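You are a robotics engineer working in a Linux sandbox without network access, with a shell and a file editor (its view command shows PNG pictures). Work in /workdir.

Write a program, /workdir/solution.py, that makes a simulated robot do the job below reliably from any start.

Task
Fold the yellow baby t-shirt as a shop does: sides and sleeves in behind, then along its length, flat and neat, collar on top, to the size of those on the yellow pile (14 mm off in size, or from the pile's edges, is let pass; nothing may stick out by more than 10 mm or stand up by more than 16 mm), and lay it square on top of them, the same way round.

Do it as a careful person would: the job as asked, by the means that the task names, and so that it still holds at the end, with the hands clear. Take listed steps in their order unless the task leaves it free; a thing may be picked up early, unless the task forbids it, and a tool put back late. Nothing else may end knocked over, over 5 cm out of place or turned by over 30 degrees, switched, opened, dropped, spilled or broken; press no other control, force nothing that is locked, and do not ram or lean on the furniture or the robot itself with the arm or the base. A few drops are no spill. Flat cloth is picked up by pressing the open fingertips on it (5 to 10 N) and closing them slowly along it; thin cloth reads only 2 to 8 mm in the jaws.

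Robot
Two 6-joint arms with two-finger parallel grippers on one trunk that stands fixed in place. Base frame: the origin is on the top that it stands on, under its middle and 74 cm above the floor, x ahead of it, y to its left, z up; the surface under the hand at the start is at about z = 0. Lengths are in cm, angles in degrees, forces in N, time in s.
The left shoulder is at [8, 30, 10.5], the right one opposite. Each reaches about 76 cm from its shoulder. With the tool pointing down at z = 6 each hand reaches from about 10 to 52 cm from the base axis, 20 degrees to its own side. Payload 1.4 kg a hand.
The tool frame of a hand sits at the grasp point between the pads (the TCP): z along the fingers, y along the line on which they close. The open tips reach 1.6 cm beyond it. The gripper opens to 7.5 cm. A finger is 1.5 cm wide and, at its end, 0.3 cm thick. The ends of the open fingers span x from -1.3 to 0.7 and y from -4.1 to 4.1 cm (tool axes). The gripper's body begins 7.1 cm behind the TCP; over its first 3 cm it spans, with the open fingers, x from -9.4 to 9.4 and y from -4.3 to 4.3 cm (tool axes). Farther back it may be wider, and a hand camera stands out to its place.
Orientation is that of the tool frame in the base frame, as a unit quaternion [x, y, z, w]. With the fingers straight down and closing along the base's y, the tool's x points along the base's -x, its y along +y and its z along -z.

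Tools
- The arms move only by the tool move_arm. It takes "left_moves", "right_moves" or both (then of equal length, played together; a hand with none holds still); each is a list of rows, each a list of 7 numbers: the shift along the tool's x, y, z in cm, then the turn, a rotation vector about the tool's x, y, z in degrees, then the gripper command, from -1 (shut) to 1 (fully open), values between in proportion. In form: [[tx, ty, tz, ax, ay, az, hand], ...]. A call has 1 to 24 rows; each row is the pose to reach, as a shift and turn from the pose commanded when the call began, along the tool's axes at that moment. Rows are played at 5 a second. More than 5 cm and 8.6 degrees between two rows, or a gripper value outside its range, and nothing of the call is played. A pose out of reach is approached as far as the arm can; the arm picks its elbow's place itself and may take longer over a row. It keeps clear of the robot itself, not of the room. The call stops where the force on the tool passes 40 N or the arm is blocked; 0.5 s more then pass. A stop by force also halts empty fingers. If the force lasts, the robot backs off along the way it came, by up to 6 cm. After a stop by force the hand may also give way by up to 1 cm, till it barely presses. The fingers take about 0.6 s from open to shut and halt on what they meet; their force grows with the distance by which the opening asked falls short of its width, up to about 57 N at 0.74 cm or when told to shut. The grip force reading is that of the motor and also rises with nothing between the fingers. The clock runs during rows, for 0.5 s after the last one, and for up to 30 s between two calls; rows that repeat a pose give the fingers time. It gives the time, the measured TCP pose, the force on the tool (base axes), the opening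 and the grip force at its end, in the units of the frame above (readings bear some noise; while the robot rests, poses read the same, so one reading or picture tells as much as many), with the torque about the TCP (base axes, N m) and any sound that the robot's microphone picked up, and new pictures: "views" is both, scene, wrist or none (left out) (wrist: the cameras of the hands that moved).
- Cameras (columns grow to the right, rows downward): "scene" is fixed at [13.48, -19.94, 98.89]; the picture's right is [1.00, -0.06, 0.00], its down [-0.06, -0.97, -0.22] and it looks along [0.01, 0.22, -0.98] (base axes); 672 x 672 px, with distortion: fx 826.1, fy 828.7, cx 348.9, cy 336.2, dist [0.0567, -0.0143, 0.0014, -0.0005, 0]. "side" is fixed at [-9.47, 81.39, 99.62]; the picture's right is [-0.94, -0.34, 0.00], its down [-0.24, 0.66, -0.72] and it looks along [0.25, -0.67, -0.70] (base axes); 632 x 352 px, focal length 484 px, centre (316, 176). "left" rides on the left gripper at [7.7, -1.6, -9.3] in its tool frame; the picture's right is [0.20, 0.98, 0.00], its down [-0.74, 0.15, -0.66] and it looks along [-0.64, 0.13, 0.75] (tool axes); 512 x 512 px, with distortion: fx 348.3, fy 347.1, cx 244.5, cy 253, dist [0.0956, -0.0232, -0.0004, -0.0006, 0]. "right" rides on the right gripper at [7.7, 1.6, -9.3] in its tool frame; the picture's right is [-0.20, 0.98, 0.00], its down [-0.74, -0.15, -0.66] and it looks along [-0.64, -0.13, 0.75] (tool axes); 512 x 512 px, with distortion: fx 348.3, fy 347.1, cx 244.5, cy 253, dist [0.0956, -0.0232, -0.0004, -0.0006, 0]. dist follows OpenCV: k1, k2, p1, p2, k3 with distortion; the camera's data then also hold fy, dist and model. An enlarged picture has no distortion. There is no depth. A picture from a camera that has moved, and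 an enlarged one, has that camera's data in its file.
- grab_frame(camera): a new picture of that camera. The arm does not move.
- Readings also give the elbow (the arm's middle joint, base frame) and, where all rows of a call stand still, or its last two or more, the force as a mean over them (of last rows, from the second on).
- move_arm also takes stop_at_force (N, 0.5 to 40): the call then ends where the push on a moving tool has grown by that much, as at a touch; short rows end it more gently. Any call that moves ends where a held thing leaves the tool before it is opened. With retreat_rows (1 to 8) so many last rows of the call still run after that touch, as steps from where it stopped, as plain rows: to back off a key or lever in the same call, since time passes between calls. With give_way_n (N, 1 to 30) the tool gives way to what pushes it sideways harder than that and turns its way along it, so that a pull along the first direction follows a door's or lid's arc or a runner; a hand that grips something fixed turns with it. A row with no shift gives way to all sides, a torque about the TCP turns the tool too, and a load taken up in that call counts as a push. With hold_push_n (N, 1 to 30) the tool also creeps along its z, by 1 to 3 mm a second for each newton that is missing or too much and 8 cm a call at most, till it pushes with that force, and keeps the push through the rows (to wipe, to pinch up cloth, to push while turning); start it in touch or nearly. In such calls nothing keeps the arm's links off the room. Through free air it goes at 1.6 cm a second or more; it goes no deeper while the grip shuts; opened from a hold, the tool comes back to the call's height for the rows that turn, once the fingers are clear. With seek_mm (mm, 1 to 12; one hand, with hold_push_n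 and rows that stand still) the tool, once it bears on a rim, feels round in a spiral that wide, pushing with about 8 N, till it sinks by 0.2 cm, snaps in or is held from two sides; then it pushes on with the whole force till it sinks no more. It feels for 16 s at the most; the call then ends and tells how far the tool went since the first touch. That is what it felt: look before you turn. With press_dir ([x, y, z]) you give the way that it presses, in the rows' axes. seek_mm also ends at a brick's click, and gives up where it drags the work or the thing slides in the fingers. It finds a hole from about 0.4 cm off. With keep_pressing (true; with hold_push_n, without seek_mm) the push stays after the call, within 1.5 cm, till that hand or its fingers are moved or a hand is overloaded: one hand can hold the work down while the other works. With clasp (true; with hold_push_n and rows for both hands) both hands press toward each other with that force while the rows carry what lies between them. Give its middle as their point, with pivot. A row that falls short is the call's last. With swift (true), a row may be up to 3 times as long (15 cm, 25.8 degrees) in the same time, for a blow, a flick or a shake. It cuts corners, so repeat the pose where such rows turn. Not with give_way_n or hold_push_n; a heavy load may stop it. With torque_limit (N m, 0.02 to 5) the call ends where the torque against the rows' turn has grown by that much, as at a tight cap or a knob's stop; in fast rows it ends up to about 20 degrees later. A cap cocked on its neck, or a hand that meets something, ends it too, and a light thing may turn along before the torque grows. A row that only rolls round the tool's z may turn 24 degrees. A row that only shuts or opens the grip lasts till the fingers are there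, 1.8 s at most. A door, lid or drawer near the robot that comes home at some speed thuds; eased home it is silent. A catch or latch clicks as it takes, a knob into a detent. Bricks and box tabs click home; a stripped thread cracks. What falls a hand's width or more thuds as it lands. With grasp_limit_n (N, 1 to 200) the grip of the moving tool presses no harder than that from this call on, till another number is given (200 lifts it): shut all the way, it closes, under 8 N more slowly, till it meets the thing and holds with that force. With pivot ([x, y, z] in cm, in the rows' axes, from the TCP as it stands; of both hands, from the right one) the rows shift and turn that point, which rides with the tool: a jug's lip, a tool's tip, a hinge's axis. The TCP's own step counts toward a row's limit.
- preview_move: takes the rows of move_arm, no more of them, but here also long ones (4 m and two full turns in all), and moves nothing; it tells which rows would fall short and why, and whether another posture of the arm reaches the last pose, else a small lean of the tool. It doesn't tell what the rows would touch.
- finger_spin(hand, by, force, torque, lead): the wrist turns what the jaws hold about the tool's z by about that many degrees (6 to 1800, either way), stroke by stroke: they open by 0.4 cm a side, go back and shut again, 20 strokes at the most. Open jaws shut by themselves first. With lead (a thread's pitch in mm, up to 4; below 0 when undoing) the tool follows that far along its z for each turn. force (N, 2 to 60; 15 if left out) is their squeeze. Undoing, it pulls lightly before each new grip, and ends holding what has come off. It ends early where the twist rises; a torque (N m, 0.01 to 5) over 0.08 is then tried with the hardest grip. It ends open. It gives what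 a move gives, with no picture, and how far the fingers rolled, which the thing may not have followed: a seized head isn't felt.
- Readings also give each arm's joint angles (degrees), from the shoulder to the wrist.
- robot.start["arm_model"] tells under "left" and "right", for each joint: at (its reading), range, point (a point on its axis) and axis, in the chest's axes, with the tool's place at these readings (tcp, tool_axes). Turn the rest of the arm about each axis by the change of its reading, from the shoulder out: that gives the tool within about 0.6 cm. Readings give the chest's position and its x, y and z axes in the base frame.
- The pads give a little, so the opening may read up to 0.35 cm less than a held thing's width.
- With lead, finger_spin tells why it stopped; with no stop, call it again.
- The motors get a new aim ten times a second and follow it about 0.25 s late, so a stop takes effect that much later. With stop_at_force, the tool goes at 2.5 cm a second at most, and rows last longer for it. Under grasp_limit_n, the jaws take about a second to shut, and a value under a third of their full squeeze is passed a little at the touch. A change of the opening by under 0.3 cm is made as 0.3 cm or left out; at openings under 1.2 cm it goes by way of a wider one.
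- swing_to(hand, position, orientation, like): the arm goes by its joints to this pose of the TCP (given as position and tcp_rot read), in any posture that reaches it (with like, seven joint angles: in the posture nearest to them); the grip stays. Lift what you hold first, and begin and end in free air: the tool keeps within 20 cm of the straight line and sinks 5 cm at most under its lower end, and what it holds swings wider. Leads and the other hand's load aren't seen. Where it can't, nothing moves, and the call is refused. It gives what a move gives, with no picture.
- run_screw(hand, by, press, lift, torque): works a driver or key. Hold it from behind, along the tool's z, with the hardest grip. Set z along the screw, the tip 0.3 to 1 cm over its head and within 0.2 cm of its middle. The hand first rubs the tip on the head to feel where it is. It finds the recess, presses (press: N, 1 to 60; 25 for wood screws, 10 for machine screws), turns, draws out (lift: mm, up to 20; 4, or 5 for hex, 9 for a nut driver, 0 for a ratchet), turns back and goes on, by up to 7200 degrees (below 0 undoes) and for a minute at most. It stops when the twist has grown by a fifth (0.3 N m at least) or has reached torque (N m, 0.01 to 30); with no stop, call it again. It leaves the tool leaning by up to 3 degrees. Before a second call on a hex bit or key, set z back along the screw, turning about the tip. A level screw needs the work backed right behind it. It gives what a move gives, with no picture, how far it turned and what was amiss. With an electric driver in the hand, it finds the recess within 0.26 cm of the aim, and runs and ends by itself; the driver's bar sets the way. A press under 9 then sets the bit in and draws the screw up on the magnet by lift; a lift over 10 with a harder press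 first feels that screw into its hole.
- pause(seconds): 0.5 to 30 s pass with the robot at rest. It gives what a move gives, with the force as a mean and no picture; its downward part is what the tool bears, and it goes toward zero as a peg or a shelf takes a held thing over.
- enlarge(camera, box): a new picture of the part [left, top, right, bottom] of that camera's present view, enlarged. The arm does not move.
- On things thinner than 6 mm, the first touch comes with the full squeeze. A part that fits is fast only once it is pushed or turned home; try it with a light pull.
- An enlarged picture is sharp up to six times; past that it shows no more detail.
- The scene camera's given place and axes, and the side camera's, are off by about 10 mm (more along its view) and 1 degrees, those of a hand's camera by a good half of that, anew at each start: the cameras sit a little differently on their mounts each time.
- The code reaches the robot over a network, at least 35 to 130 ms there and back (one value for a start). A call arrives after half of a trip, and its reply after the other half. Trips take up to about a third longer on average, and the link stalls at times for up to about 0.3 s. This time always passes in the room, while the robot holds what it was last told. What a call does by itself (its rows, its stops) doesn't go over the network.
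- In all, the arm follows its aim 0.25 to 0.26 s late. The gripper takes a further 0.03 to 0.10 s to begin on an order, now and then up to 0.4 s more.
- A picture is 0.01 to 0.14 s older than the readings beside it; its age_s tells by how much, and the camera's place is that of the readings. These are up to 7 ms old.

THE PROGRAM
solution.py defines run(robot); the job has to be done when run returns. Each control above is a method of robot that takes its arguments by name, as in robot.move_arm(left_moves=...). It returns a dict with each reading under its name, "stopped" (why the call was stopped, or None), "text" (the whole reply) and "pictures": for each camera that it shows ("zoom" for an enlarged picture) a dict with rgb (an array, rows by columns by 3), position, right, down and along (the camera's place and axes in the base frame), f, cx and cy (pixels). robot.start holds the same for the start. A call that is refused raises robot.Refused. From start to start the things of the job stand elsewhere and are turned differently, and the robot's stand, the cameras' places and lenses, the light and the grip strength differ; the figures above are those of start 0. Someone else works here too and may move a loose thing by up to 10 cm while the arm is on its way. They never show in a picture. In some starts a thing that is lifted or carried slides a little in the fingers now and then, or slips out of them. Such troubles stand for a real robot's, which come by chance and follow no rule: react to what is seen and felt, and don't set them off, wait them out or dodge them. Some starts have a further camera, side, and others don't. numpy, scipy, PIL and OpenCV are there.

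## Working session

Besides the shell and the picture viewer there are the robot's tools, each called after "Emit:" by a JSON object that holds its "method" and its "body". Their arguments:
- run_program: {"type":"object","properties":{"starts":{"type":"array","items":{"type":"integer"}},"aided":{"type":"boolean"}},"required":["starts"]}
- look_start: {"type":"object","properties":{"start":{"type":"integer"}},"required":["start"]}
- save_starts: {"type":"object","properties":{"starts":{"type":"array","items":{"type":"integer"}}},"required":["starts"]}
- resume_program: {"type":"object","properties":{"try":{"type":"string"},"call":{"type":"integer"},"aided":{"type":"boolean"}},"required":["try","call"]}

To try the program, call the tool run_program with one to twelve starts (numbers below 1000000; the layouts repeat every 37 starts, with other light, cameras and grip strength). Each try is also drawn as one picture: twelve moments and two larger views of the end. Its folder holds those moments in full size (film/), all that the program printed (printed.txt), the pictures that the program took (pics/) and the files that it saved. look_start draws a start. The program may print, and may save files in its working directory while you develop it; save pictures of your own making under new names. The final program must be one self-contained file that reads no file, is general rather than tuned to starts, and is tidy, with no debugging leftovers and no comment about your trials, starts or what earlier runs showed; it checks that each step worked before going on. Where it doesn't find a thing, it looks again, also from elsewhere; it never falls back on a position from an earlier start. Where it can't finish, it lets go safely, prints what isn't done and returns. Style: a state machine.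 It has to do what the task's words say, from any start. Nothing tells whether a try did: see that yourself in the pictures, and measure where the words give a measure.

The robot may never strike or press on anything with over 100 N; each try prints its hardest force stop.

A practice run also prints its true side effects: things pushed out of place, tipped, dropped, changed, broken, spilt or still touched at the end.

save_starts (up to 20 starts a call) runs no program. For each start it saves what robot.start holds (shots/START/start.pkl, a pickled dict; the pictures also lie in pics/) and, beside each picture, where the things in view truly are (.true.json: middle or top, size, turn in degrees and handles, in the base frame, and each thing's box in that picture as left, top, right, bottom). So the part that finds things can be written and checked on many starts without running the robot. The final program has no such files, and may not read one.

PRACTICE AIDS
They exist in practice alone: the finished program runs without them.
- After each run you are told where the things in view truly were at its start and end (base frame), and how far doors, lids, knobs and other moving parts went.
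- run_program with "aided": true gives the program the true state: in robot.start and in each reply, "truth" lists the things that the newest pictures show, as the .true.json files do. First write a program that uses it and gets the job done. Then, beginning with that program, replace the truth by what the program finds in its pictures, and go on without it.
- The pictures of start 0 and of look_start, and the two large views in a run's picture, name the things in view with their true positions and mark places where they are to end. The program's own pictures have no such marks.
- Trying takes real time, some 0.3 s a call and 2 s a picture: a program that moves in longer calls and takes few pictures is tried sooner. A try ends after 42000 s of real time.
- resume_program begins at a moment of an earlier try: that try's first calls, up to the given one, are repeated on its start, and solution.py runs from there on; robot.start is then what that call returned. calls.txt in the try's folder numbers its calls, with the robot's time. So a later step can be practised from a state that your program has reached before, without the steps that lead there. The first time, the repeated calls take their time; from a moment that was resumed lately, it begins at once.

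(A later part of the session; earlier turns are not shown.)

```bash
cd /workdir; cat > tmp/f3.py <<'E'
import glob,re,numpy as np
num=lambda s:[float(x) for x in re.findall(r'-?\d+\.?\d*',s)]
rows=[]
for f in sorted(glob.glob('runs/1[1-3]*_start*/log.txt')):
    run=int(f.split('/')[1].split('_')[0])
    if run<115: continue
    cur=None; st=''
    for l in open(f):
        if l.startswith('STATE'):
            st=l.split()[1]
            if st=='stack': cur=dict(n=f.split('/')[1].replace('_start',':')); rows.append(cur); cur['pile']=pile if 'pile' in globals() else None
        if l.startswith('PILE'): pile=num(l)
        if cur is None: continue
        if st=='stack':
            if l.startswith('NOTE V'): cur['V']=num(l)
            if l.startswith('NOTE K'): cur['K']=num(l)
            if l.startswith('OFFSET'): cur['O'+l.split()[1][0]]=num(l)
            if l.startswith('PINCH'): cur['P']=num(l)[1:]
        for k in('laid','square','Q'):
            if l.startswith('NOTE '+k) and k not in cur: cur[k]=num(l)
for r in rows:
    if 'Q' in r and len(r.get('square',[]))>12:
        p=r['pile']; e=np.round([p[0]-p[3],p[1]-p[4]],1) if len(p)>5 else None; q=r['Q']; s=r['square']
        print(r['n'].ljust(7),'L' if p[0]<28 else 'R','laid',r.get('laid',[0]*3)[:3],'sq',s[:4],'cx',round((min(s[5:13:2])+max(s[5:13:2]))/2,1),'Q',q[:4],'V',r['V'][:2],'e',e,'K',r['K'][:2],'O',r.get('Ol',[0,0])[1],r.get('Or',[0,0])[1],'P',r.get('P'))
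E
python3 tmp/f3.py | tr -d ',' | sed 's/  */ /g'
```

```text
115:17 R laid [11.7 0.9 0.1] sq [8.9 0.8 0.2 1.1] cx 0.2 Q [-7.3 -7.6 9.0 9.0] V [-0.1 0.0] e [0.1 0.6] K [16.1 17.2] O 0 0 P [0.81 0.55]
115:26 R laid [10.6 0.5 -3.1] sq [9.2 -0.0 -3.1 -1.6] cx 0.2 Q [-9.1 -11.6 7.7 8.1] V [0.0 0.2] e [-0.3 0.5] K [16.0 17.4] O 0 0 P [0.35 0.35]
115:27 R laid [10.7 -0.6 0.1] sq [9.5 -0.8 0.2 -1.0] cx -0.8 Q [-9.6 -7.7 7.2 9.0] V [0.5 -0.3] e None K [16.4 17.4] O 0 0 P [0.75 0.82]
116:0 R laid [11.5 0.1 -1.3] sq [8.9 -0.3 -1.0 0.3] cx -1.2 Q [-10.0 -9.0 7.9 8.7] V [0.1 -0.0] e [-0.6 0. ] K [17.2 16.8] O 0 0 P [0.6 0.55]
116:20 R laid [11.5 -0.4 -0.1] sq [8.9 -0.3 0.0 -0.5] cx -0.4 Q [-8.8 -7.9 7.8 9.7] V [0.7 -0.6] e None K [16.7 18.0] O 0 0 P [0.65 0.7]
116:22 L laid [11.2 0.4 -1.9] sq [9.1 0.4 -1.8 -0.2] cx 0.5 Q [-8.2 -9.5 8.0 8.4] V [0.2 0.4] e None K [16.2 19.2] O 0 0 P [0.48 0.48]
116:23 L laid [11.6 0.6 -0.7] sq [8.9 0.3 -0.5 0.5] cx 0.9 Q [-8.7 -8.6 7.8 9.4] V [0.7 0.3] e None K [16.0 17.6] O 0 0 P [0.57 0.55]
116:26 R laid [11.4 -0.0 -1.2] sq [9.1 0.1 -0.9 -0.4] cx 0.8 Q [-8.1 -8.2 8.5 8.8] V [0.3 -0.2] e None K [16.9 18.5] O 0 0 P [0.54 0.46]
116:28 L laid [10.3 0.6 -0.8] sq [9.4 0.1 -0.7 -0.6] cx 0.4 Q [-8.5 -8.4 7.5 9.9] V [0.1 -0.1] e None K [15.1 17.8] O 0 0 P [0.68 0.81]
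116:33 R laid [10.4 -0.5 -1.2] sq [9.2 0.1 -1.0 -0.2] cx 1.2 Q [-10.0 -8.6 7.6 8.9] V [1.1 0.1] e None K [17.0 18.0] O 0 0 P [0.74 0.55]
117:10 L laid [11.5 -0.0 -0.9] sq [8.9 0.3 -0.9 -0.4] cx 0.0 Q [-7.9 -9.3 8.3 7.8] V [0.1 1.0] e None K [15.1 17.6] O 0 0 P [0.89 0.86]
117:29 R laid [12.6 -0.3 -0.8] sq [9.8 0.1 -0.6 -0.6] cx 0.1 Q [-8.1 -8.4 8.0 8.2] V [0.6 0.1] e None K [16.3 18.1] O 0 0 P [0.49 0.68]
117:5 L laid [11.8 0.4 -0.7] sq [9.1 0.4 -0.7 -0.3] cx 0.4 Q [-8.4 -8.8 8.5 8.9] V [-0.2 0.4] e None K [16.6 18.0] O 0 0 P [0.55 0.81]
118:14 L laid [11.3 1.5 -2.5] sq [9.2 3.6 -2.3 0.4] cx 3.8 Q [-7.1 -9.8 11.1 9.0] V [-0.4 0.6] e None K [16.3 17.9] O 0 0 P [0.46 0.84]
118:21 L laid [10.5 0.3 -1.7] sq [9.6 0.1 -1.7 -2.9] cx -0.0 Q [-8.4 -9.9 8.5 7.8] V [-0.6 0.6] e None K [16.5 18.4] O 0 0 P [0.68 0.66]
118:25 L laid [11.6 0.3 -0.7] sq [8.8 0.2 -0.7 -0.6] cx -0.6 Q [-8.6 -8.7 8.0 8.9] V [-0.2 0.2] e None K [16.2 18.2] O 0 0 P [0.68 0.72]
118:3 L laid [11.5 -0.3 -1.2] sq [9.1 -0.6 -1.1 -1.9] cx -0.4 Q [-8.5 -9.2 7.4 8.1] V [-0.0 0.8] e None K [15.6 18.4] O 0 0 P [0.7 0.7]
118:32 R laid [10.5 0.3 -0.3] sq [9.3 0.1 -0.1 -0.8] cx -0.2 Q [-12.6 -7.9 7.3 9.1] V [0.7 -0.4] e None K [16.0 18.3] O 0 0 P [0.76 0.72]
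118:9 L laid [11.0 0.5 -0.8] sq [9.1 -0.7 -0.8 -0.8] cx -0.9 Q [-9.3 -8.9 8.0 8.1] V [-0.4 0.4] e None K [16.6 18.6] O 0 0 P [0.7 0.78]
120:16 R laid [11.7 0.0 -0.8] sq [9.0 0.1 -0.4 -3.0] cx 0.0 Q [-8.9 -8.5 8.3 8.7] V [0.3 -0.1] e None K [16.5 18.3] O 0 0 P [0.74 0.64]
120:32 R laid [11.6 -0.2 -0.4] sq [9.0 -0.4 -0.3 -1.4] cx 0.0 Q [-8.6 -8.2 8.5 8.4] V [0.4 -0.2] e None K [17.4 17.5] O 0 0 P [0.72 0.68]
120:35 L laid [10.6 1.1 -0.9] sq [9.2 0.9 -0.9 0.5] cx 1.4 Q [-8.1 -9.0 9.0 7.8] V [0.4 0.2] e None K [16.3 18.1] O 0 0 P [0.66 0.75]
120:36 L laid [10.6 0.0 -0.5] sq [8.9 0.1 -0.5 -0.2] cx 0.2 Q [-9.1 -8.7 8.2 9.6] V [0.2 -0.1] e None K [16.4 17.3] O 0 0 P [0.76 0.84]
130:11 L laid [10.7 -0.2 -0.2] sq [8.9 -0.8 -0.0 -0.6] cx -1.0 Q [-5.3 -0.7 -1.1 0.8] V [0.6 0.3] e None K [16.7 17.9] O 0 0 P [0.72 0.65]
130:13 L laid [11.7 0.8 -1.2] sq [8.9 0.6 -0.8 -0.1] cx 0.8 Q [-0.2 -0.4 -0.1 -0.5] V [-0.2 0.7] e None K [15.9 18.5] O 0 0 P [0.48 0.7]
130:14 L laid [11.4 0.9 -1.1] sq [9.1 0.3 -0.9 1.7] cx -0.2 Q [-0.8 -0.2 0.4 -0.7] V [-0.2 0.8] e None K [17.3 18.0] O 0 0 P [0.65 0.84]
130:27 R laid [11.3 0.7 -0.6] sq [8.8 0.5 -0.2 0.4] cx -0.0 Q [-1.2 0.5 -0.3 0.3] V [0.3 -0.3] e None K [16.9 18.5] O 0 0 P [0.68 0.72]
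130:27 R laid [11.1 1.1 -0.5] sq [9.1 0.6 -0.6 -0.2] cx 0.6 Q [0.3 0.2 0.4 -0.7] V [0.1 -0.4] e None K [16.5 18.3] O 0 0 P [0.7 0.77]
130:30 L laid [12.1 2.1 -1.1] sq [9.1 1.4 -1.0 0.0] cx 1.2 Q [0.4 0.2 0.4 -0.8] V [-0.1 -0.0] e None K [16.0 17.7] O 0 0 P [0.69 0.75]
130:34 R laid [10.9 0.3 -0.3] sq [9.1 0.9 -0.0 0.9] cx 1.2 Q [0.5 -0.0 1.1 0.1] V [0.1 0.6] e None K [16.4 18.0] O 0 0 P [0.87 0.81]
131:18 L laid [11.2 1.0 -0.9] sq [9.0 0.9 -0.7 1.4] cx 1.2 Q [-0.6 0.4 0.1 -0.4] V [0.2 0.2] e None K [16.2 18.2] O 0 0 P [0.76 0.76]
131:19 L laid [10.8 1.0 -1.1] sq [8.9 1.1 -1.0 1.3] cx 1.6 Q [-0.3 -0.5 0.2 -0.3] V [-0.0 0.3] e None K [16.0 18.2] O 0 0 P [0.49 0.76]
131:43 L laid [11.9 0.5 -0.5] sq [9.7 1.1 -0.3 -0.8] cx 1.0 Q [0.1 0.1 -0.3 -0.7] V [0.5 0.8] e None K [16.2 18.5] O 0 0 P [0.67 0.68]
131:7 L laid [11.4 0.8 -0.6] sq [10.0 0.8 -0.6 -0.9] cx 0.5 Q [0.3 0.7 -0.0 -0.5] V [0.1 0.6] e None K [15.6 18.7] O 0 0 P [0.69 0.79]
131:71 R laid [11.6 1.1 -0.2] sq [9.1 1.3 -0.2 0.9] cx 1.7 Q [0.9 0.2 0.8 0.2] V [0.5 -0.1] e None K [16.2 18.4] O 0 0 P [0.73 0.73]
131:75 L laid [11.8 1.3 -0.9] sq [9.3 1.4 -0.9 0.5] cx 1.3 Q [0.4 0.0 0.3 -0.6] V [-0.3 0.5] e None K [15.6 18.5] O 0 0 P [0.7 0.75]
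131:76 R laid [12.1 1.1 -0.5] sq [9.0 1.1 -0.2 -0.7] cx 0.8 Q [0.9 0.2 0.5 -0.3] V [0.1 0.0] e None K [15.8 18.5] O 0 0 P [0.72 0.65]
```

```bash
cd /workdir && wc -l src/* && cat src/job.py
```

```text
      0 src/__pycache__
    329 src/hands.py
      6 src/head.txt
    667 src/job.py
    484 src/motion.py
    503 src/vision.py
   1989 totalwc: src/__pycache__: Is a directory
```

```bash
cd /workdir && sed -n 1,340p src/job.py
```

```text
from hands import *

# ---------------------------------------------------------------- the job

SHIRT_LENGTH = 33.8
FLAT = Pattern(("hem", (0, 0), (12.5, 0)), ("side", (12.5, 0), (12.9, 19.7)), ("sleeve", (12.9, 19.7), (16.3, 19.3)),
               ("sleeve", (16.3, 19.3), (20.1, 25.2)), ("sleeve", (20.1, 25.2), (13.2, 29.6)),
               ("shoulder", (13.2, 29.6), (6.2, 32.1)), ("collar", (6.2, 32.1), (4.4, SHIRT_LENGTH)),
               ("collar", (4.4, SHIRT_LENGTH), (0, 32.8)))
BODY_ONLY = Pattern(("hem", (0, 0), (12.5, 0)), ("side", (12.5, 0), (12.8, 14)))
STRIP = Pattern(("hem", (0, 0), (5.8, 0)), ("side", (5.8, 0), (8.2, 31)), ("shoulder", (8.2, 31), (6.2, 32.1)),
                ("collar", (6.2, 32.1), (4.4, SHIRT_LENGTH)), ("collar", (4.4, SHIRT_LENGTH), (0, 32.8)))
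FOLDED = Pattern(("crease", (0, -8.3), (6.5, -8.1)), ("side", (6.9, -7.4), (7.8, 5.6)),
                 ("shoulder", (7.6, 5.9), (4.4, 8.3)), ("neck", (4.4, 8.3), (0, 7.3)))
BODY_EDGES = ("hem", "side", "shoulder", "collar")
PRINT_PLACE = np.array([.45, -4.5])
PACKET_HALF, PACKET_HEIGHT = PILE_HALF + (-.25, .2), 2
SIDE_CREASE, HALF_WIDTH, TAPER, HEM_SHORT, HEM_HALF, HEM_LEAN = 9.45, 7.45, 4.2, 2.8, 4.5, 55
HEM_SCOOPS = ((28, 0), (30, -12), (34, -5), (30, -22))
NEAR = np.arange(-30, 31, 10)
PATS = [(2.7, -3.3), (-2.7, -3.3), (-2.7, -6.3), (2.7, -6.3)]
STRETCHES = [(0, along) for along in (3, 0, -3.5, -6.5)]
TOP_PATS = [(across * (-1) ** row, along) for row, along in enumerate((-1, -4, -7, 2, 5)) for across in (2.4, -2.4)]
MIDDLE_PATS = [(1.6, 2), (-1.6, 2), (-1.6, -1), (1.6, -1), (1.6, -3.5), (-1.6, -3.5)]
# Holding the hem: (x, height, firmness, speed) until the shirt hangs still, then (x from the hem's place, ...) to lay it.
HEM_RISE = ((37.5, 22, HOLD, 16), (45.5, 37, LOOSE, 16), (45.5, 36.9, LOOSE, .2), (53.5, 37, LOOSE, 8), (53.5, 36.9, LOOSE, .1))
HEM_FALL = ((32, 29.5, LOOSE, 8), (21.5, 19, HOLD, 8), (12, 9, HOLD, 12), (5.3, 3.2, HOLD, 12))
SIDE_PATS = [(6.8, along) for along in (17, 22, 27)] + [(0, 27), (0, 23)] + [(-6.8, along) for along in (27, 22, 17)]
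GRIP_BELOW, GRIP_DEPTH, ALL_LAYERS, REST, SINK, AHEAD = 5, 3.3, .45, 1.2, .8, 10
# The fingers' slope out of the cloth when it is raised by 0, 90, 135 and 180 degrees.
SLOPES_TOWARD, SLOPES_AWAY = (90 - SCOOP_LEAN, 0, -25, -20), (90 - SCOOP_LEAN, -10, -13, -16)
LANDING_DRIFT, SLIDING_DRIFT = np.array([-.15, .4]), .45
PILE_PRESS = 13
SEARCH_PLACES = [(x, y) for x in (22, 40) for y in (0, 22, -22)]
# The state that looks again after each state that ran into trouble.
LOOK_AGAIN = {"spread": "look_over", "draw_out": "look_over", "turn_over": "look_over", "draw_sleeves": "look_over",
              "fold_side": "check_sides", "tuck_hem": "check_sides", "press_sides": "check_sides",
              "fold_length": "check_length", "stack": "check_stack"}
MOST_VISITS, MOST_FRESH_STARTS, MOST_TROUBLES_IN_A_STATE, MOST_STROKES, MOST_SECONDS = 60, 5, 3, 2, 1250


class Spoiled(Trouble):
    """The folding has to begin anew."""


def folded_shirt(shapes, neat, expected):
    """The frame of a shop-folded shirt on top of a pile, and the share of its outline that shows.

    The outline is blurred by the shirts below, so on a neat shirt the print has its say too.
    Near the expected frame, the print and a part of the outline will do.
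    """
    found, within = [(0, None)], 1 if neat else 1.8
    for shape in shapes[:3]:
        shape = shape.top()
        duck = shape.print_frame()
        if duck is None:
            continue
        frame = duck.shifted(*-PRINT_PLACE)
        if expected and distance(frame.origin, expected.origin) < 6 and FOLDED.share(shape, frame, within=within) > .45:
            found.append((.1, frame))
        for turn in (0, 90, 180, 270) if shape.area < 400 else ():
            frame = FOLDED.fit(shape, duck.angle + turn + np.arange(-40, 41, 10))
            share = FOLDED.share(shape, frame, within=within)
            if distance(frame.local(duck.origin), PRINT_PLACE) > 1 + within or share < .75:
                continue
            shown = share * np.mean(~look_up(shape.hidden, frame.point(*FOLDED.points.T)))
            if neat and not look_up(shape.hidden, duck.origin + 3 * heading(np.arange(0, 360, 45))).any():
                askew = wrap(duck.angle - frame.angle)
                frame = frame.shifted(0, 0, .4 * askew * (abs(askew) < 6))
                frame = frame.shifted(*.7 * (frame.local(duck.origin) - PRINT_PLACE))
            found.append((shown, frame))
    return max(found, key=lambda f: f[0])[::-1]


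def reach_across(frame):
    """Half the extent of a pile along y."""
    return np.abs([frame.left[1], frame.up[1]]) @ PILE_HALF


class Job(Hands):
    """Each state looks, acts and returns the next state; None ends the job."""

    def __init__(self, robot):
        super().__init__(robot)
        self.home = self.place = self.edge = self.shape = self.frame = self.pile_view = self.flared = None
        self.fold_order, self.sides_folded, self.half_length = HANDS, 0, PILE_HALF[1]
        self.hangs = self.layings = self.strokes = self.tucks = self.nudges = 0
        self.smoothings = self.slides = self.fresh_starts = 0
        self.toward_robot = self.doubtful = self.pile_moved = self.stacked = False
        self.visits, self.troubles = Counter(), Counter()

    def work(self):
        state = self.learn_arms
        while state:
            state = self.step(state)

    def step(self, state):
        """Run one state. After trouble let go and look again; if that does not help, begin anew or give up."""
        name = state.__name__
        self.visits[name] += 1
        if self.visits[name] > MOST_VISITS or self.reading["time_s"] > MOST_SECONDS and not self.loaded:
            return self.give_up()
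        try:
            return state()
        except Trouble as trouble:
            print(f"{name}: {trouble}")
            self.log("TROUBLE", trouble)
            self.troubles[name] += 1
            self.recover()
            if isinstance(trouble, Spoiled):
                return self.start_over
            if self.troubles[name] <= MOST_TROUBLES_IN_A_STATE:
                return getattr(self, LOOK_AGAIN.get(name, name))
            return self.give_up if self.place is None or self.stacked or name == "put_back" else self.start_over

    def recover(self):
        """Set down what is held, let go and get the arms clear, each as far as it can be done."""
        for step in (lambda: self.shape and self.lower(self.shape.centre), self.release, self.park):
            try:
                step()
            except Trouble as trouble:
                print(f"letting go: {trouble}")
                if step == self.park:
                    self.part_arms()

    @property
    def loaded(self):
        return self.pile_top > PILE_HEIGHT

    @property
    def tolerance(self):
        """How far a size or an edge may be off; less is asked with each fresh start."""
        return 1.3 + .15 * self.fresh_starts

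    # -------- finding things

    def find_pile(self):
        """Look for the pile from above, and with the hands' cameras if too little of it shows."""
        self.park()
        shapes = Map([self.scene()], self.pile_top - .4).shapes()
        frame, shown = folded_shirt(shapes, not self.loaded, self.pile)
        if shown < .7:
            blobs = [s.centre for s in shapes if abs(s.centre[1]) > 15]
            guesses = [f.origin for f in (frame, self.pile) if f] + sorted(blobs, key=lambda b: -abs(b[1]))[:1]
            frame = self.search_pile(guesses + [np.array([25, y]) for y in (48, -48, 32, -32)])
            self.park()
        if self.home is None:
            self.home = frame
        elif not self.pile_moved and distance(frame.origin, self.pile.origin) > 3:
            self.home = Frame(self.home.origin + frame.origin - self.pile.origin,
                              self.home.angle + frame.angle - self.pile.angle)
        self.pile, self.pile_moved = frame, False

    def search_pile(self, guesses):
        for point in guesses:
            for _ in range(3):
                shapes = Map([self.overlook(point)], self.pile_top - .4).shapes()
                frame, _ = folded_shirt(shapes, not self.loaded, self.pile)
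                near = [s.centre for s in shapes if distance(s.centre, point) < 20]
                if frame and distance(frame.origin, point) < 3.5:
                    return frame
                if not near:
                    break
                point = frame.origin if frame else near[0]
        raise Spoiled("the shirt has slipped on the pile") if self.loaded else Trouble("the pile is not found")

    def find_shirt(self, height=CLOTH_HEIGHT):
        """Look from above, and with the hands' cameras wherever the shirt goes out of that picture."""
        self.park()
        table = Map([self.scene().blank(self.pile, PILE_HALF + 1.2, PILE_HEIGHT)], height)
        looked = [self.pile.origin]
        while len(looked) < 6:
            shape = next(iter(table.shapes()), None)
            places = SEARCH_PLACES if shape is None else (shape.outline + 3 * shape.outward)[~shape.seen]
            places = np.array([p for p in places if p[0] > 12 and min(distance(p, q) for q in looked) > 11])
            if len(places) < (1 if shape is None else 8):
                break
            near = np.linalg.norm(places[:, None] - places, axis=-1) < 10
            looked.append(places[near[np.argmax(near.sum(1))]].mean(0))
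            view = self.overlook(looked[-1]).blank(self.pile, PILE_HALF + 2, PILE_HEIGHT)
            table.add(view if shape is None else register(view, at(looked[-1], 0), shape, 22, 3)[0])
        self.park()
        if not table.shapes():
            raise Trouble("the shirt is not found")
        return table.shapes()[0]

    def from_above(self, height, beside=None, half=None):
        """The outline of the pile's top as a hand's camera sees it from straight above."""
        self.park()
        view = self.overlook(self.pile.origin)
        self.park()
        if beside is not None:
            view.blank(beside, half + .8, 0)
        shapes = [s for s in Map([view], height).shapes() if distance(s.centre, self.pile.origin) < 8]
        if not shapes:
            raise Trouble("the pile is not where it was")
        return shapes[0]

    def beside_pile(self):
        """Cloth that lies or hangs well off the pile."""
        self.park()
        return Map([self.scene().blank(self.pile, PILE_HALF + 2.5, PILE_HEIGHT + 3)], 1).shapes()

    def find_packet(self, slack=0):
        """The frame in the middle of the folded shirt, and its half sizes; a pile next to it hides its crease."""
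        self.shape = self.find_shirt(PACKET_HEIGHT - .5)
        self.frame, half = self.shape.box(self.frame.angle, 40)
        self.log("NOTE K", (2 * half).round(1), round(self.frame.angle))
        if abs(self.pile.origin[1]) < 15:
            self.frame, half[1] = self.frame.shifted(0, half[1] - self.half_length), self.half_length
        self.half_length = half[1]
        if 2 * np.abs(half - PACKET_HALF).max() > self.tolerance + slack:
            raise Spoiled("the folded shirt measures {:.1f} by {:.1f} cm".format(*2 * half))
        return self.frame, half

    def creased(self, shape, frame):
        """Whether the shirt on the pile is worth smoothing once more."""
        self.log("NOTE cr", round(shape.creases(frame, 5.5, -6.5, 2.2, True), 1))
        return self.smoothings < 3 and shape.creases(frame, 5.5, -6.5, 2.2, True) > 1.5 * self.smoothings

    def collar_end(self, frame):
        """How far along a frame at the hem the shirt reaches, also where its collar droops over the table's edge."""
        seen = frame.local(self.shape.outline)[:, 1].max()
        return max(seen, SHIRT_LENGTH - .5) if frame.point(0, seen)[0] > self.edge else seen

    def drag_pile(self, goal):
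        """Press firmly on the pile and slide it, by a way that keeps clear of the arms' feet.

        On a shirt, the fingers go side by side, since one that led would bear all the load and roll the layers off.
        """
        pile, self.pile = self.pile, None
        turn, way = wrap(goal.angle - pile.angle), [pile.origin, goal.origin]
        inner, (x, y) = sorted(way, key=lambda point: abs(point[1]))
        if abs(y) > 15 > abs(inner[1]):
            bends = ([(20 if self.loaded else 18, 11), (24, 26), (max(x, 24), 38)] if inner[0] < 23
                     else [(inner[0] + 1, min(abs(y), 23))] * (not self.loaded))
            bends = [np.multiply(bend, (1, np.sign(y))) for bend in bends if bend[1] <= abs(y) and distance(bend, (x, abs(y))) > 5]
            way[1:1] = sorted(bends, key=lambda bend: abs(bend[1] - pile.origin[1]))
        elif distance(*way) < abs(turn) / 3:
            way[1:1] = [goal.origin + (0, np.sign(self.home.origin[1]) * np.clip(abs(turn) / 4, 4, 10))]
        way[-1] = goal.origin + 1.2 * unit(goal.origin - way[-2])
        try:
            if self.loaded:
                abreast = wrap(bearing(way[-1] - way[0]) + 90 - pile.angle - turn / 2, 180)
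                self.drag(way, self.pile_top - 1.3, 1.1 * turn, PILE_PRESS, pile.angle + np.clip(abreast, -25, 25))
            else:
                self.drag(way, self.pile_top - .7, 1.1 * turn, PILE_PRESS)
        finally:
            self.pile, self.pile_moved = goal, True

    # -------- states

    def learn_arms(self):
        """Find out how far each hand truly is from where it is read."""
        for hand in HANDS:
            if self.arm[hand] is self.model[hand]:
                self.calibrate(hand)
        self.shift({h: (0, 0, 0) for h in HANDS}, opening=4)
        return self.survey

    def survey(self):
        """Find the pile and choose where the shirt is to lie face down, making room for its sleeves."""
        self.find_pile()
        self.toward_robot = self.home.up[0] < 0
        side = np.sign(self.pile.origin[1])
        room = abs(self.pile.origin[1]) - reach_across(self.pile)
        if room < 22:
            self.drag_pile(Frame(self.pile.origin + [0, side * (23.5 - room)], self.pile.angle))
            return self.survey
        self.park()
        edge = Map([self.scene()], 0).far_edge()
        self.edge, self.farthest = min(edge, 50), FARTHEST_X + 10 * (edge < 52)
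        self.place = Frame((np.clip(self.edge - SHIRT_LENGTH + .8, 10, 12), side * min(room - 23.5, 0)), 0)
        return self.look_over

    def look_over(self):
        """Tell whether the shirt lies flat on its face, or with its hem straight and free, or neither."""
        shape = self.shape = self.find_shirt()
        frame = self.frame = FLAT.fit(shape, NEAR, BODY_EDGES)
        hem, side, shoulder, collar = (min(FLAT.share(shape, frame, (edge,), sign, 1.5) for sign in (1, -1))
                                       for edge in BODY_EDGES)
        sleeves = {h: shape.reach(frame, SIDE[h], 15, 32) for h in HANDS}
        if shape.area > 780: self.log("NOTE flat", np.round([hem, side, shoulder, collar], 1), np.round(list(sleeves.values()), 1), round(shape.area))
        face_down = shape.print_frame() is None and shape.area > 720
        creased = shape.creases(frame, 10.5, 3.5, 17) > 10 + 10 * self.layings
        if face_down: self.log("NOTE cr", round(shape.creases(frame, 10.5, 3.5, 17)))
        if face_down and min(hem, side) > .7 and not (creased and 0 < self.layings < 3):
            collar_flat = collar > .55 or frame.point(0, SHIRT_LENGTH)[0] > self.edge + 2
            sleeves_out = min(sleeves.values()) > 20.3 - 1.2 * self.strokes - .5 * self.layings
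            if collar_flat and sleeves_out and shoulder > .6 and 0 < self.strokes <= MOST_STROKES:
                self.fold_order = sorted(HANDS, key=sleeves.get)
                self.sides_folded = self.tucks = self.nudges = 0
                return self.fold_side
            if collar_flat and self.strokes < MOST_STROKES and min(sleeves.values()) > 13.3:
                return self.draw_sleeves
        if face_down and 0 < self.layings < 3 and hem > .7:
            return self.draw_out
        frame = self.frame = BODY_ONLY.fit(shape, 180 + NEAR)
        share, corners = BODY_ONLY.share(shape, frame), shape.gaps(frame.point(np.array([12.2, -12.2]), np.zeros(2)))
        if shape.area > 420: self.log("NOTE rect", round(share, 2), corners.round(1))
        if self.hangs > 2 or self.hangs and (share < .78 or corners.max() > 5) and not shape.hung_square():
            self.doubtful = True
        return self.turn_over if shape.area > 420 and share > .9 and corners.max() < 2.1 else self.spread

    def hang(self, hand, half, jaws):
        """Stops that hold a cuff up until the shirt hangs still, and then lay it down toward the robot."""
        y, stop = self.place.origin[1] + half * SIDE[hand], min(self.edge, 45) - 23
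        path = [Stop((stop + 14, y, 31), jaws, LOOSE), Stop((stop + 28, y, 30), jaws, LOOSE, speed=14),
                Stop((stop + 28, y, 29.9), jaws, LOOSE, speed=.2),
                Stop((stop + 13.8, y, 13), jaws, HOLD, speed=14), Stop((stop + 2.5, y, 3), jaws, HOLD, speed=14),
                Stop((stop, y, 1.3), jaws, HOLD, (0, -15 * SIDE[hand]), speed=12)]
        return path + leaving(path[-1], np.array([0, SIDE[hand]]))

    def hanging(self, corners):
        """The paths, grips and final jaws' lines for hanging the shirt from two corners, the left hand's first."""
        paths, grips, jaws = {}, {}, {}
        for hand, (_, corner, end, side) in zip(HANDS, corners):
            grip = grips[hand] = Grip(corner + 1.3 * end, side, 2.2)
            jaws[hand] = grip.jaws + wrap(-90 * SIDE[hand] - grip.jaws)
            aloft = self.hang(hand, 18.2, jaws[hand])
            paths[hand] = grip.approach() + [
                Stop(at(grip.held, 5), grip.jaws, HOLD),
                Stop(at((grip.held + aloft[0].tip[:2]) / 2, 15), (grip.jaws + jaws[hand]) / 2, LOOSE)] + aloft
        return paths, grips, jaws

    def spread(self):
        """Lift the shirt by its cuffs and lay it out face up, hem away from the robot; turn it first if need be.

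        Where the corners taken last were not the cuffs, another one is tried, and gently.
        """
        shape, doubtful = self.shape, self.doubtful
        front = shape.print_frame() or Frame(shape.centre, 180)
        pairs = shape.fresh_pairs() if doubtful else [shape.both_cuffs(front, 1.5 if self.hangs or shape.area > 700 else 4)[::-1]]
        askew = [wrap(90 - bearing(left[1] - right[1])) for left, right in pairs]
        hangs, self.hangs, self.doubtful = 0 if doubtful else self.hangs, 0, False
        for pair, turn in zip(pairs, askew):
            paths, grips, jaws = self.hanging(pair)
            plan = self.plan(paths) if abs(turn) < (70 if doubtful else 35) else None
            if plan and plan.clash < -.3 and plan.cost < 100:
                break
```

```bash
cd /workdir && sed -n 341,700p src/job.py
```

```text
        else:
            middle = np.array([27, self.place.origin[1]])
            if shape.area > 560:
                self.turn_spread(shape, middle, np.clip(askew[0], -95, 95))
            else:
                self.drag([shape.centre, middle], 0, 1.15 * np.clip(askew[0], -113, 113))
            return self.look_over
        self.hangs, self.layings, self.strokes = hangs + 1, 0, 0
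        plan = self.take(paths, grips, shape)
        try:
            self.play(plan, 4, **({"stop_at_force": 22} if doubtful else {}))
        except Trouble as trouble:
            if "force" not in str(trouble):
                raise
            half = np.clip(distance(self.tip("left"), self.tip("right")) / 2 - 1, 9, 18.2)
            self.log("NOTE taut", round(half, 1))
            plan = self.plan({h: self.hang(h, half, jaws[h]) for h in HANDS})
        self.let_go(plan, 2.5)
        return self.look_over

    def draw_out(self):
        """Slide the shirt away from the robot until the hands have room at its hem."""
        way = np.array([np.clip(16 - self.frame.origin[0], 0, 5), 0])
        self.turn_spread(self.shape, self.shape.centre + way, 0)
        self.shape = self.find_shirt()
        self.frame = BODY_ONLY.fit(self.shape, NEAR)
        return self.turn_over if BODY_ONLY.share(self.shape, self.frame, ("hem",)) > .6 else self.spread

    def turn_over(self):
        """Lift the shirt by its hem and lay it face down, drawing it toward the robot."""
        shape, body, grips, paths = self.shape, self.frame, {}, {}
        self.hangs, self.layings, self.strokes, self.doubtful = 0, self.layings + 1, 0, False
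        hem = np.array([shape.edge(body.point(across, 6), -body.up) for across in np.arange(-13, 13.1, .2)])
        straight = hem[np.abs(body.local(hem)[:, 1]) < .8]
        for hand in HANDS:
            end = straight[np.argmax(SIDE[hand] * straight[:, 1])] - 1.3 * body.side(hand) * body.left
            grips[hand] = Grip(shape.edge(end + 3 * body.up, -body.up), body.up)
        half = distance(grips["left"].point, grips["right"].point) / 2 + 1.3
        for hand, grip in grips.items():
            across, jaws = SIDE[hand] * half, grip.jaws + wrap(-body.angle, 180)
            x, y = self.place.point(across, 0)
            paths[hand] = grip.approach() + [Stop(at(grip.held + body.up, 7), grip.jaws, HOLD, speed=16)] + [
                Stop((start + ahead, y, height), jaws, firm, speed=speed)
                for start, part in ((min(x - 12, 0), HEM_RISE), (x, HEM_FALL)) for ahead, height, firm, speed in part]
            paths[hand].append(Stop((x + 2.3, y - .3 * SIDE[hand], 1.2), jaws, HOLD, (10, 0), 10))
            paths[hand] += leaving(paths[hand][-1], -1.9 * self.place.up)
        self.let_go(self.take(paths, grips, shape))
        return self.look_over

    def draw_sleeves(self):
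        """Stroke both sleeves outward at once, which draws them and the shoulders flat."""
        frame, paths = self.frame, {}
        cloth = frame.local(GRID[self.shape.mask])
        drift = np.clip(self.place.local(frame.point(0, 24))[0], -2, 2)
        for hand in HANDS:
            out, jaws = SIDE[hand] * cloth[:, 0] * (cloth[:, 1] > 17), frame.angle + 20 * SIDE[hand]
            across, along = cloth[out > max(out.max() - 3.5, 12.9)].mean(0)
            start = frame.point(SIDE[hand] * min(max(abs(across) - 1.5, 14.3), out.max() - 1), along)
            end = frame.point(SIDE[hand] * 18.8 - drift * (self.strokes > 0), 23.8)
            paths[hand] = [Stop(at(start, 8), jaws), Stop(at(start, 3.5), jaws, TOUCH, speed=14),
                           Stop(at(start, -.5), jaws, TOUCH, speed=8), Stop(at(end, -.5), jaws, TOUCH, speed=5),
                           Stop(at(end, 7), jaws, HOLD)]
        self.strokes += 1
        plan = self.plan(paths)
        self.play(plan, 1, opening=2.6)
        self.confirm(self.shape)
        self.play(plan)
        return self.look_over

    def fold_side(self):
        """Fold one side and its sleeve onto the back, by the cuff; the crease runs a little inward toward the hem."""
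        hand, frame, crease = self.fold_order[self.sides_folded], self.frame, SIDE_CREASE
        if self.sides_folded:
            crease += np.clip(HALF_WIDTH - self.shape.reach(frame, -SIDE[hand], 16, 28), -1, 1)
        cuff = self.shape.farthest(SIDE[hand] * frame.left)
        across, along = frame.local(cuff)
        target = frame.point(2 * SIDE[hand] * crease - across, along + TAPER)
        self.fold_over(hand, cuff, target, -SIDE[hand] * frame.left, self.shape, -3.3 * frame.up)
        return self.check_sides

    def check_sides(self):
        """Tell by the shirt's width how many sides are folded, and measure how far those reach."""
        shape = self.shape = self.find_shirt(.7)
        width = shape.reach(self.frame, 1, 14, 40) + shape.reach(self.frame, -1, 14, 40)
        self.sides_folded = int(width < 33) + int(width < 22)
        if not self.sides_folded:
            return self.look_over
        if self.sides_folded == 1:
            self.frame = FLAT.fit(shape, NEAR, BODY_EDGES, SIDE[self.fold_order[1]])
        else:
            self.frame = STRIP.fit(shape, NEAR, stretch=.2)
        for hand in self.fold_order[:self.sides_folded]:
            self.log("NOTE", hand[0], np.round([shape.reach(self.frame, SIDE[hand], a, a + 5) for a in (0, 8, 16, 21, 26)], 1))
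            hem, waist, upper = (shape.reach(self.frame, SIDE[hand], *part) for part in ((-3, 8), (10, 14), (14, 31)))
            flared = hem > min(max(7.2, waist + .7), 8.5) + .4 * self.tucks
            if (hem < 4.2 or not 6.4 < upper < 10.2 or flared and self.tucks > 3
                    or self.collar_end(self.frame) - self.frame.local(shape.outline)[:, 1].min() < SHIRT_LENGTH - 2.5):
                raise Spoiled(f"the {hand} side is not folded straight")
            if flared:
                self.flared = hand
                return self.tuck_hem
        return self.fold_side if self.sides_folded == 1 else self.press_sides

    def tuck_hem(self):
        """Turn in a corner of the hem that has not followed its side."""
        hand, frame, shape = self.flared, self.frame, self.shape
        out, low = SIDE[hand] * frame.left, shape.outline[frame.local(shape.outline)[:, 1] < 8]
        corner = low[np.argmax(low @ (out - .5 * frame.up))]
        self.tucks += 1
        self.fold_over(hand, shape.edge(corner + 1.2 * frame.up - 4 * out, out), frame.point(1.5 * SIDE[hand], 1.4), -out, shape)
        return self.check_sides

    def press_sides(self):
        """Pat the side folds and the sleeves down, so that they keep their place."""
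        self.pat(self.frame, SIDE_PATS, 0, 2.6)
        return self.fold_length

    def fold_length(self):
        """Take the hem by both sides and lay it on the shoulders."""
        shape = self.shape = self.find_shirt(.7)
        strip = STRIP.fit(shape, NEAR, stretch=.2)
        top, ways = self.collar_end(strip), []
        middle = (shape.reach(strip, 1, 23, 29) - shape.reach(strip, -1, 23, 29)) / 2
        self.frame = strip.shifted(0, top - PILE_HALF[1])
        for lean, skew in HEM_SCOOPS:
            grips, paths = side_scoops(shape, strip, 2, 1.8, lean, skew, turn=-strip.angle), {}
            half = distance(grips["left"].shut, grips["right"].shut) / 2
            for hand, grip in grips.items():
                end = strip.point(middle + SIDE[hand] * min(half, HEM_HALF), top - HEM_SHORT - 2)
                inward = -SIDE[hand] * strip.left
                paths[hand] = grip.approach(2.5) + [Stop(at(grip.shut, 1), grip.jaws, STEADY, grip.lean, speed=9)]
                paths[hand] += arc(grip.shut, end, grip.jaws, .6, 2.6, lean=HEM_LEAN * inward, roll=180 * SIDE[hand])
                paths[hand] += leaving(paths[hand][-1], -2.2 * inward)
            plan = self.plan_grips(paths, grips, 3)
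            self.log("hem", lean, skew, round(plan.cost), round(plan.clash, 1))
            ways.append((plan.cost + abs(skew) + lean - 28 + 100 * max(plan.clash, 0), paths, grips))
        cost, paths, grips = min(ways, key=lambda way: way[0])
        better = np.array([min(self.edge - 28.5, 14), 0]) - strip.origin
        if cost > 100 and np.linalg.norm(better) > .8 and self.nudges < 2:
            self.nudges += 1
            self.drag([strip.point(0, 20), strip.point(0, 20) + np.clip(better, -4, 4)], -.3, -strip.angle)
            return self.check_sides
        self.let_go(self.take(paths, grips, shape, thin=False))
        return self.check_length

    def check_length(self):
        """Tell whether the hem has been folded over, and draw the folded shirt back from the table's edge."""
        self.shape = self.find_shirt(.7)
        if np.ptp(self.shape.outline @ self.frame.up) > SHIRT_LENGTH - 6:
            return self.check_sides
        if (beyond := self.frame.point(0, PILE_HALF[1])[0] - self.edge) > 1.5:
            self.drag([self.shape.centre, self.shape.centre - (beyond + 1, 0)], .2)
        return self.press

    def press(self):
        """Pat the folds down."""
        self.pat(self.find_packet(1.3)[0], PATS, 0, WIDE)
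        return self.turn_packet

    def stations(self):
        """Where the folded shirt and the pile are to lie, in line and crease to crease, for turning it over."""
        side = np.sign(self.home.origin[1])
        if self.toward_robot:
            nearer = np.clip(44 - self.edge, 0, 1.5)
            return Frame((37 - nearer, -6 * side), 0), Frame((17 - nearer, side), 180)
        return Frame((18.6, 0), 180), Frame((39.4, 0), 0)

    def allowance(self):
        """How far off the pile's middle the shirt has to lie, since sliding the pile back will shift it a little."""
        return -SLIDING_DRIFT * unit(self.pile.local(self.home.origin))

    def turn_packet(self):
        """Slide the folded shirt to its station."""
        packet, goal = self.find_packet()[0], self.stations()[0]
        self.log("NOTE cr", round(self.shape.creases(packet, 5.5, -7.3, 3)))
        if self.shape.creases(packet, 5.5, -7.3, 3) > 11 + 3 * self.fresh_starts:
            raise Spoiled("the folded shirt is rumpled")
        turn = wrap(goal.angle - packet.angle)
        if abs(turn) < 6 and distance(packet.origin, goal.origin) < 2:
            return self.fetch_pile
        if abs(turn) > 100:
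            turn, goal = turn / 2, Frame((28, 0), 0)
        self.drag([packet.origin, goal.origin], .2, 1.05 * turn)
        self.frame = Frame(goal.origin, packet.angle + turn)
        return self.turn_packet

    def fetch_pile(self):
        """Slide the pile to its station."""
        self.find_pile()
        goal = self.stations()[1]
        if distance(self.pile.origin, goal.origin) < 2 and abs(wrap(goal.angle - self.pile.angle)) < 10:
            return self.stack
        self.drag_pile(goal)
        return self.fetch_pile

    def stack(self):
        """Lift the folded shirt by its shoulders and hem together, and turn it over onto the pile."""
        packet, half = self.find_packet(.4)
        self.pile_view = FOLDED.fit(self.from_above(PILE_HEIGHT - .6, packet, half), self.pile.angle + np.arange(-5, 6, 5))
        self.log("NOTE V", self.pile.local(self.pile_view.origin).round(1), round(wrap(self.pile_view.angle - self.pile.angle), 1))
        if distance(self.pile_view.origin, self.pile.origin) > 3:
            return self.fetch_pile
        goal = self.pile.shifted(*self.allowance() - LANDING_DRIFT, 180)
        depth, paths = GRIP_DEPTH + .4 * self.troubles["stack"], {}
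        grips = side_scoops(self.shape, packet, half[1] - GRIP_BELOW, depth, SCOOP_LEAN, FLIP_SKEW, ALL_LAYERS)
        slopes = SLOPES_TOWARD if self.toward_robot else SLOPES_AWAY
        for hand, grip in grips.items():
            across, along = packet.local(grip.shut)
            drop, top = along + half[1], PILE_HEIGHT + REST
            lift = [(packet, drop * heading(raised) + [-half[1], 1], raised, 12) for raised in (0, 30, 60)]
            carry = [(packet, (-half[1] + 1, top + drop), 90, 12), (goal, (half[1] - .5, top + drop), 90, 10)]
            lay = [(goal, drop * heading(raised) + [half[1], top - SINK * np.sin(np.radians(raised))], min(raised + AHEAD, 180), 7)
                   for raised in (100, 120, 140, 160, 180)]
            paths[hand] = grip.approach(2.5) + [
                tipped(frame, across, *place, raised, np.interp(raised, [0, 90, 135, 180], slopes), speed)
                for frame, place, raised, speed in lift + carry + lay]
            paths[hand] += leaving(paths[hand][-1], -3.5 * unit(paths[hand][-1].lean))
        plan = self.take(paths, grips, self.shape, thin=False)
        self.pile_top, self.smoothings = PILE_HEIGHT + PACKET_HEIGHT, 0
        self.let_go(plan, 2.2)
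        return self.check_stack

    def check_stack(self):
        """Tell whether the shirt is on the pile or has not been lifted."""
        if self.loaded and self.beside_pile():
            raise Spoiled("the shirt has not all come onto the pile")
        return self.smooth if self.loaded else self.turn_packet

    def smooth(self):
        """Draw the slack out of the front."""
        self.stretch(self.pile, STRETCHES, PILE_HEIGHT + .2)
        self.smoothings += 1
        return self.pat_down

    def pat_down(self):
        """Press the shirt flat on the pile."""
        self.pat(self.pile, MIDDLE_PATS if self.stacked else TOP_PATS, PILE_HEIGHT + .1, WIDE)
        return self.inspect if self.stacked else self.square_up

    def square_up(self):
        """Measure the shirt against the pile as it was seen before."""
        shape = self.from_above(PILE_HEIGHT + 1.2)
        frame, duck = Frame(self.pile_view.origin, self.pile.angle).shifted(*self.allowance()), shape.print_frame()
        outline = frame.local(shape.outline[shape.seen])
        beyond = np.array([outline.max(0), -outline.min(0)]) - PILE_HALF
        self.log("NOTE Q", -beyond[1].round(1), beyond[0].round(1), duck and frame.local(duck.origin).round(1))
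        if duck is None or max(beyond.max() + .2, np.abs([*beyond, beyond.sum(0)]).max()) > self.tolerance + .15:
            raise Spoiled("the shirt does not lie square on the pile")
        if self.creased(shape, frame):
            return self.smooth
        self.stacked, self.smoothings = True, 1
        return self.put_back

    def put_back(self):
        """Slide the pile back, in two stages where a wrist cannot turn that far; each further slide has to be more needed."""
        self.find_pile()
        (x, y), turn = self.home.origin, wrap(self.home.angle - self.pile.angle)
        if self.loaded and abs(y) > 38 and abs(self.pile.origin[1]) < 15:
            stage = (max((x + self.pile.origin[0]) / 2 + 2, 25), np.sign(y) * np.clip(abs(y) - 17, 26, 33))
            self.drag_pile(Frame(stage, self.pile.angle + turn / 2))
            return self.put_back
        off = max(distance(self.pile.origin, self.home.origin) / 5, abs(turn) / 30)
        if off > min(.45 + .08 * self.slides, .8):
            self.slides += 1
            self.drag_pile(self.home)
            return self.put_back
        self.slides = 0
        return self.pat_down if self.stacked else self.survey

    def inspect(self):
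        """Make sure that the sliding has left the shirt square and smooth on the pile."""
        shape = self.from_above(PILE_HEIGHT + 1.2)
        frame, half = shape.box(self.pile.angle, 12)
        self.log("NOTE I", (2 * half).round(1))
        if shape.print_frame() is None or 2 * (half - PILE_HALF).max() > self.tolerance + .6:
            raise Spoiled("the shirt has slipped on the pile")
        return self.smooth if self.creased(shape, frame) else self.finish

    def finish(self):
        """Hold the hands clear."""
        self.go({h: [Stop(CLEAR * [1, SIDE[h], 1])] for h in HANDS}, opening=WIDE)

    def start_over(self):
        """Clear the table for folding the shirt anew."""
        self.fresh_starts, self.stacked = self.fresh_starts + 1, False
        if self.fresh_starts > MOST_FRESH_STARTS:
            return self.give_up
        self.troubles.clear()
        self.hangs, self.layings, self.strokes, self.slides, self.doubtful = 0, 0, MOST_STROKES + 1, 0, True
        if self.loaded:
            return self.take_off
        return self.put_back if abs(self.pile.origin[1]) < 15 else self.survey

    def take_off(self):
        """Pinch the shirt, lift it off the pile and set it down out of the pile's way."""
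        beside, end = self.beside_pile(), np.array([26, 0])
        if abs(self.pile.origin[1]) < 15:
            end = np.array([max(self.stations()[0].origin[0], 21), -14 * np.sign(self.home.origin[1])])
        spot, floor = (beside[0].centre, 0) if beside else (self.pile.origin, PILE_HEIGHT + .5)
        hand, grip = "left" if spot[1] + end[1] > 0 else "right", Grip(spot, self.pile.left, 1)
        path = [stop.shifted((0, 0, floor)) for stop in grip.approach()]
        path += [Stop(at(self.away_from_foot(hand, point), 33), grip.jaws, LOOSE, speed=12) for point in (spot, (spot + end) / 2)]
        path += [Stop(at(end, height), grip.jaws, LOOSE, speed=speed) for height, speed in ((33, 12), (32.9, .1), (6, 12))]
        plan = self.plan_grips({hand: path + leaving(path[-1], np.array([0, SIDE[hand]]))}, {hand: grip}, 3)
        self.play(plan, 3, opening=grip.opening)
        self.pinch({hand: grip})
        self.let_go(plan, 4)
        if not self.beside_pile():
            raise Trouble("the shirt is still on the pile")
        self.pile_top = PILE_HEIGHT
        return self.put_back

    def give_up(self):
        """Put the pile back if that can be done, and say what is left."""
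        try:
            for _ in range(6 if self.home else 0):
                if self.put_back() != self.put_back:
                    break
            self.finish()
        except Trouble as trouble:
            print(f"Not done: the pile may be out of its place ({trouble}).")
        if not self.stacked:
            print("Not done: the shirt does not lie folded and square on the pile.")


def run(robot):
    Job(robot).work()
```

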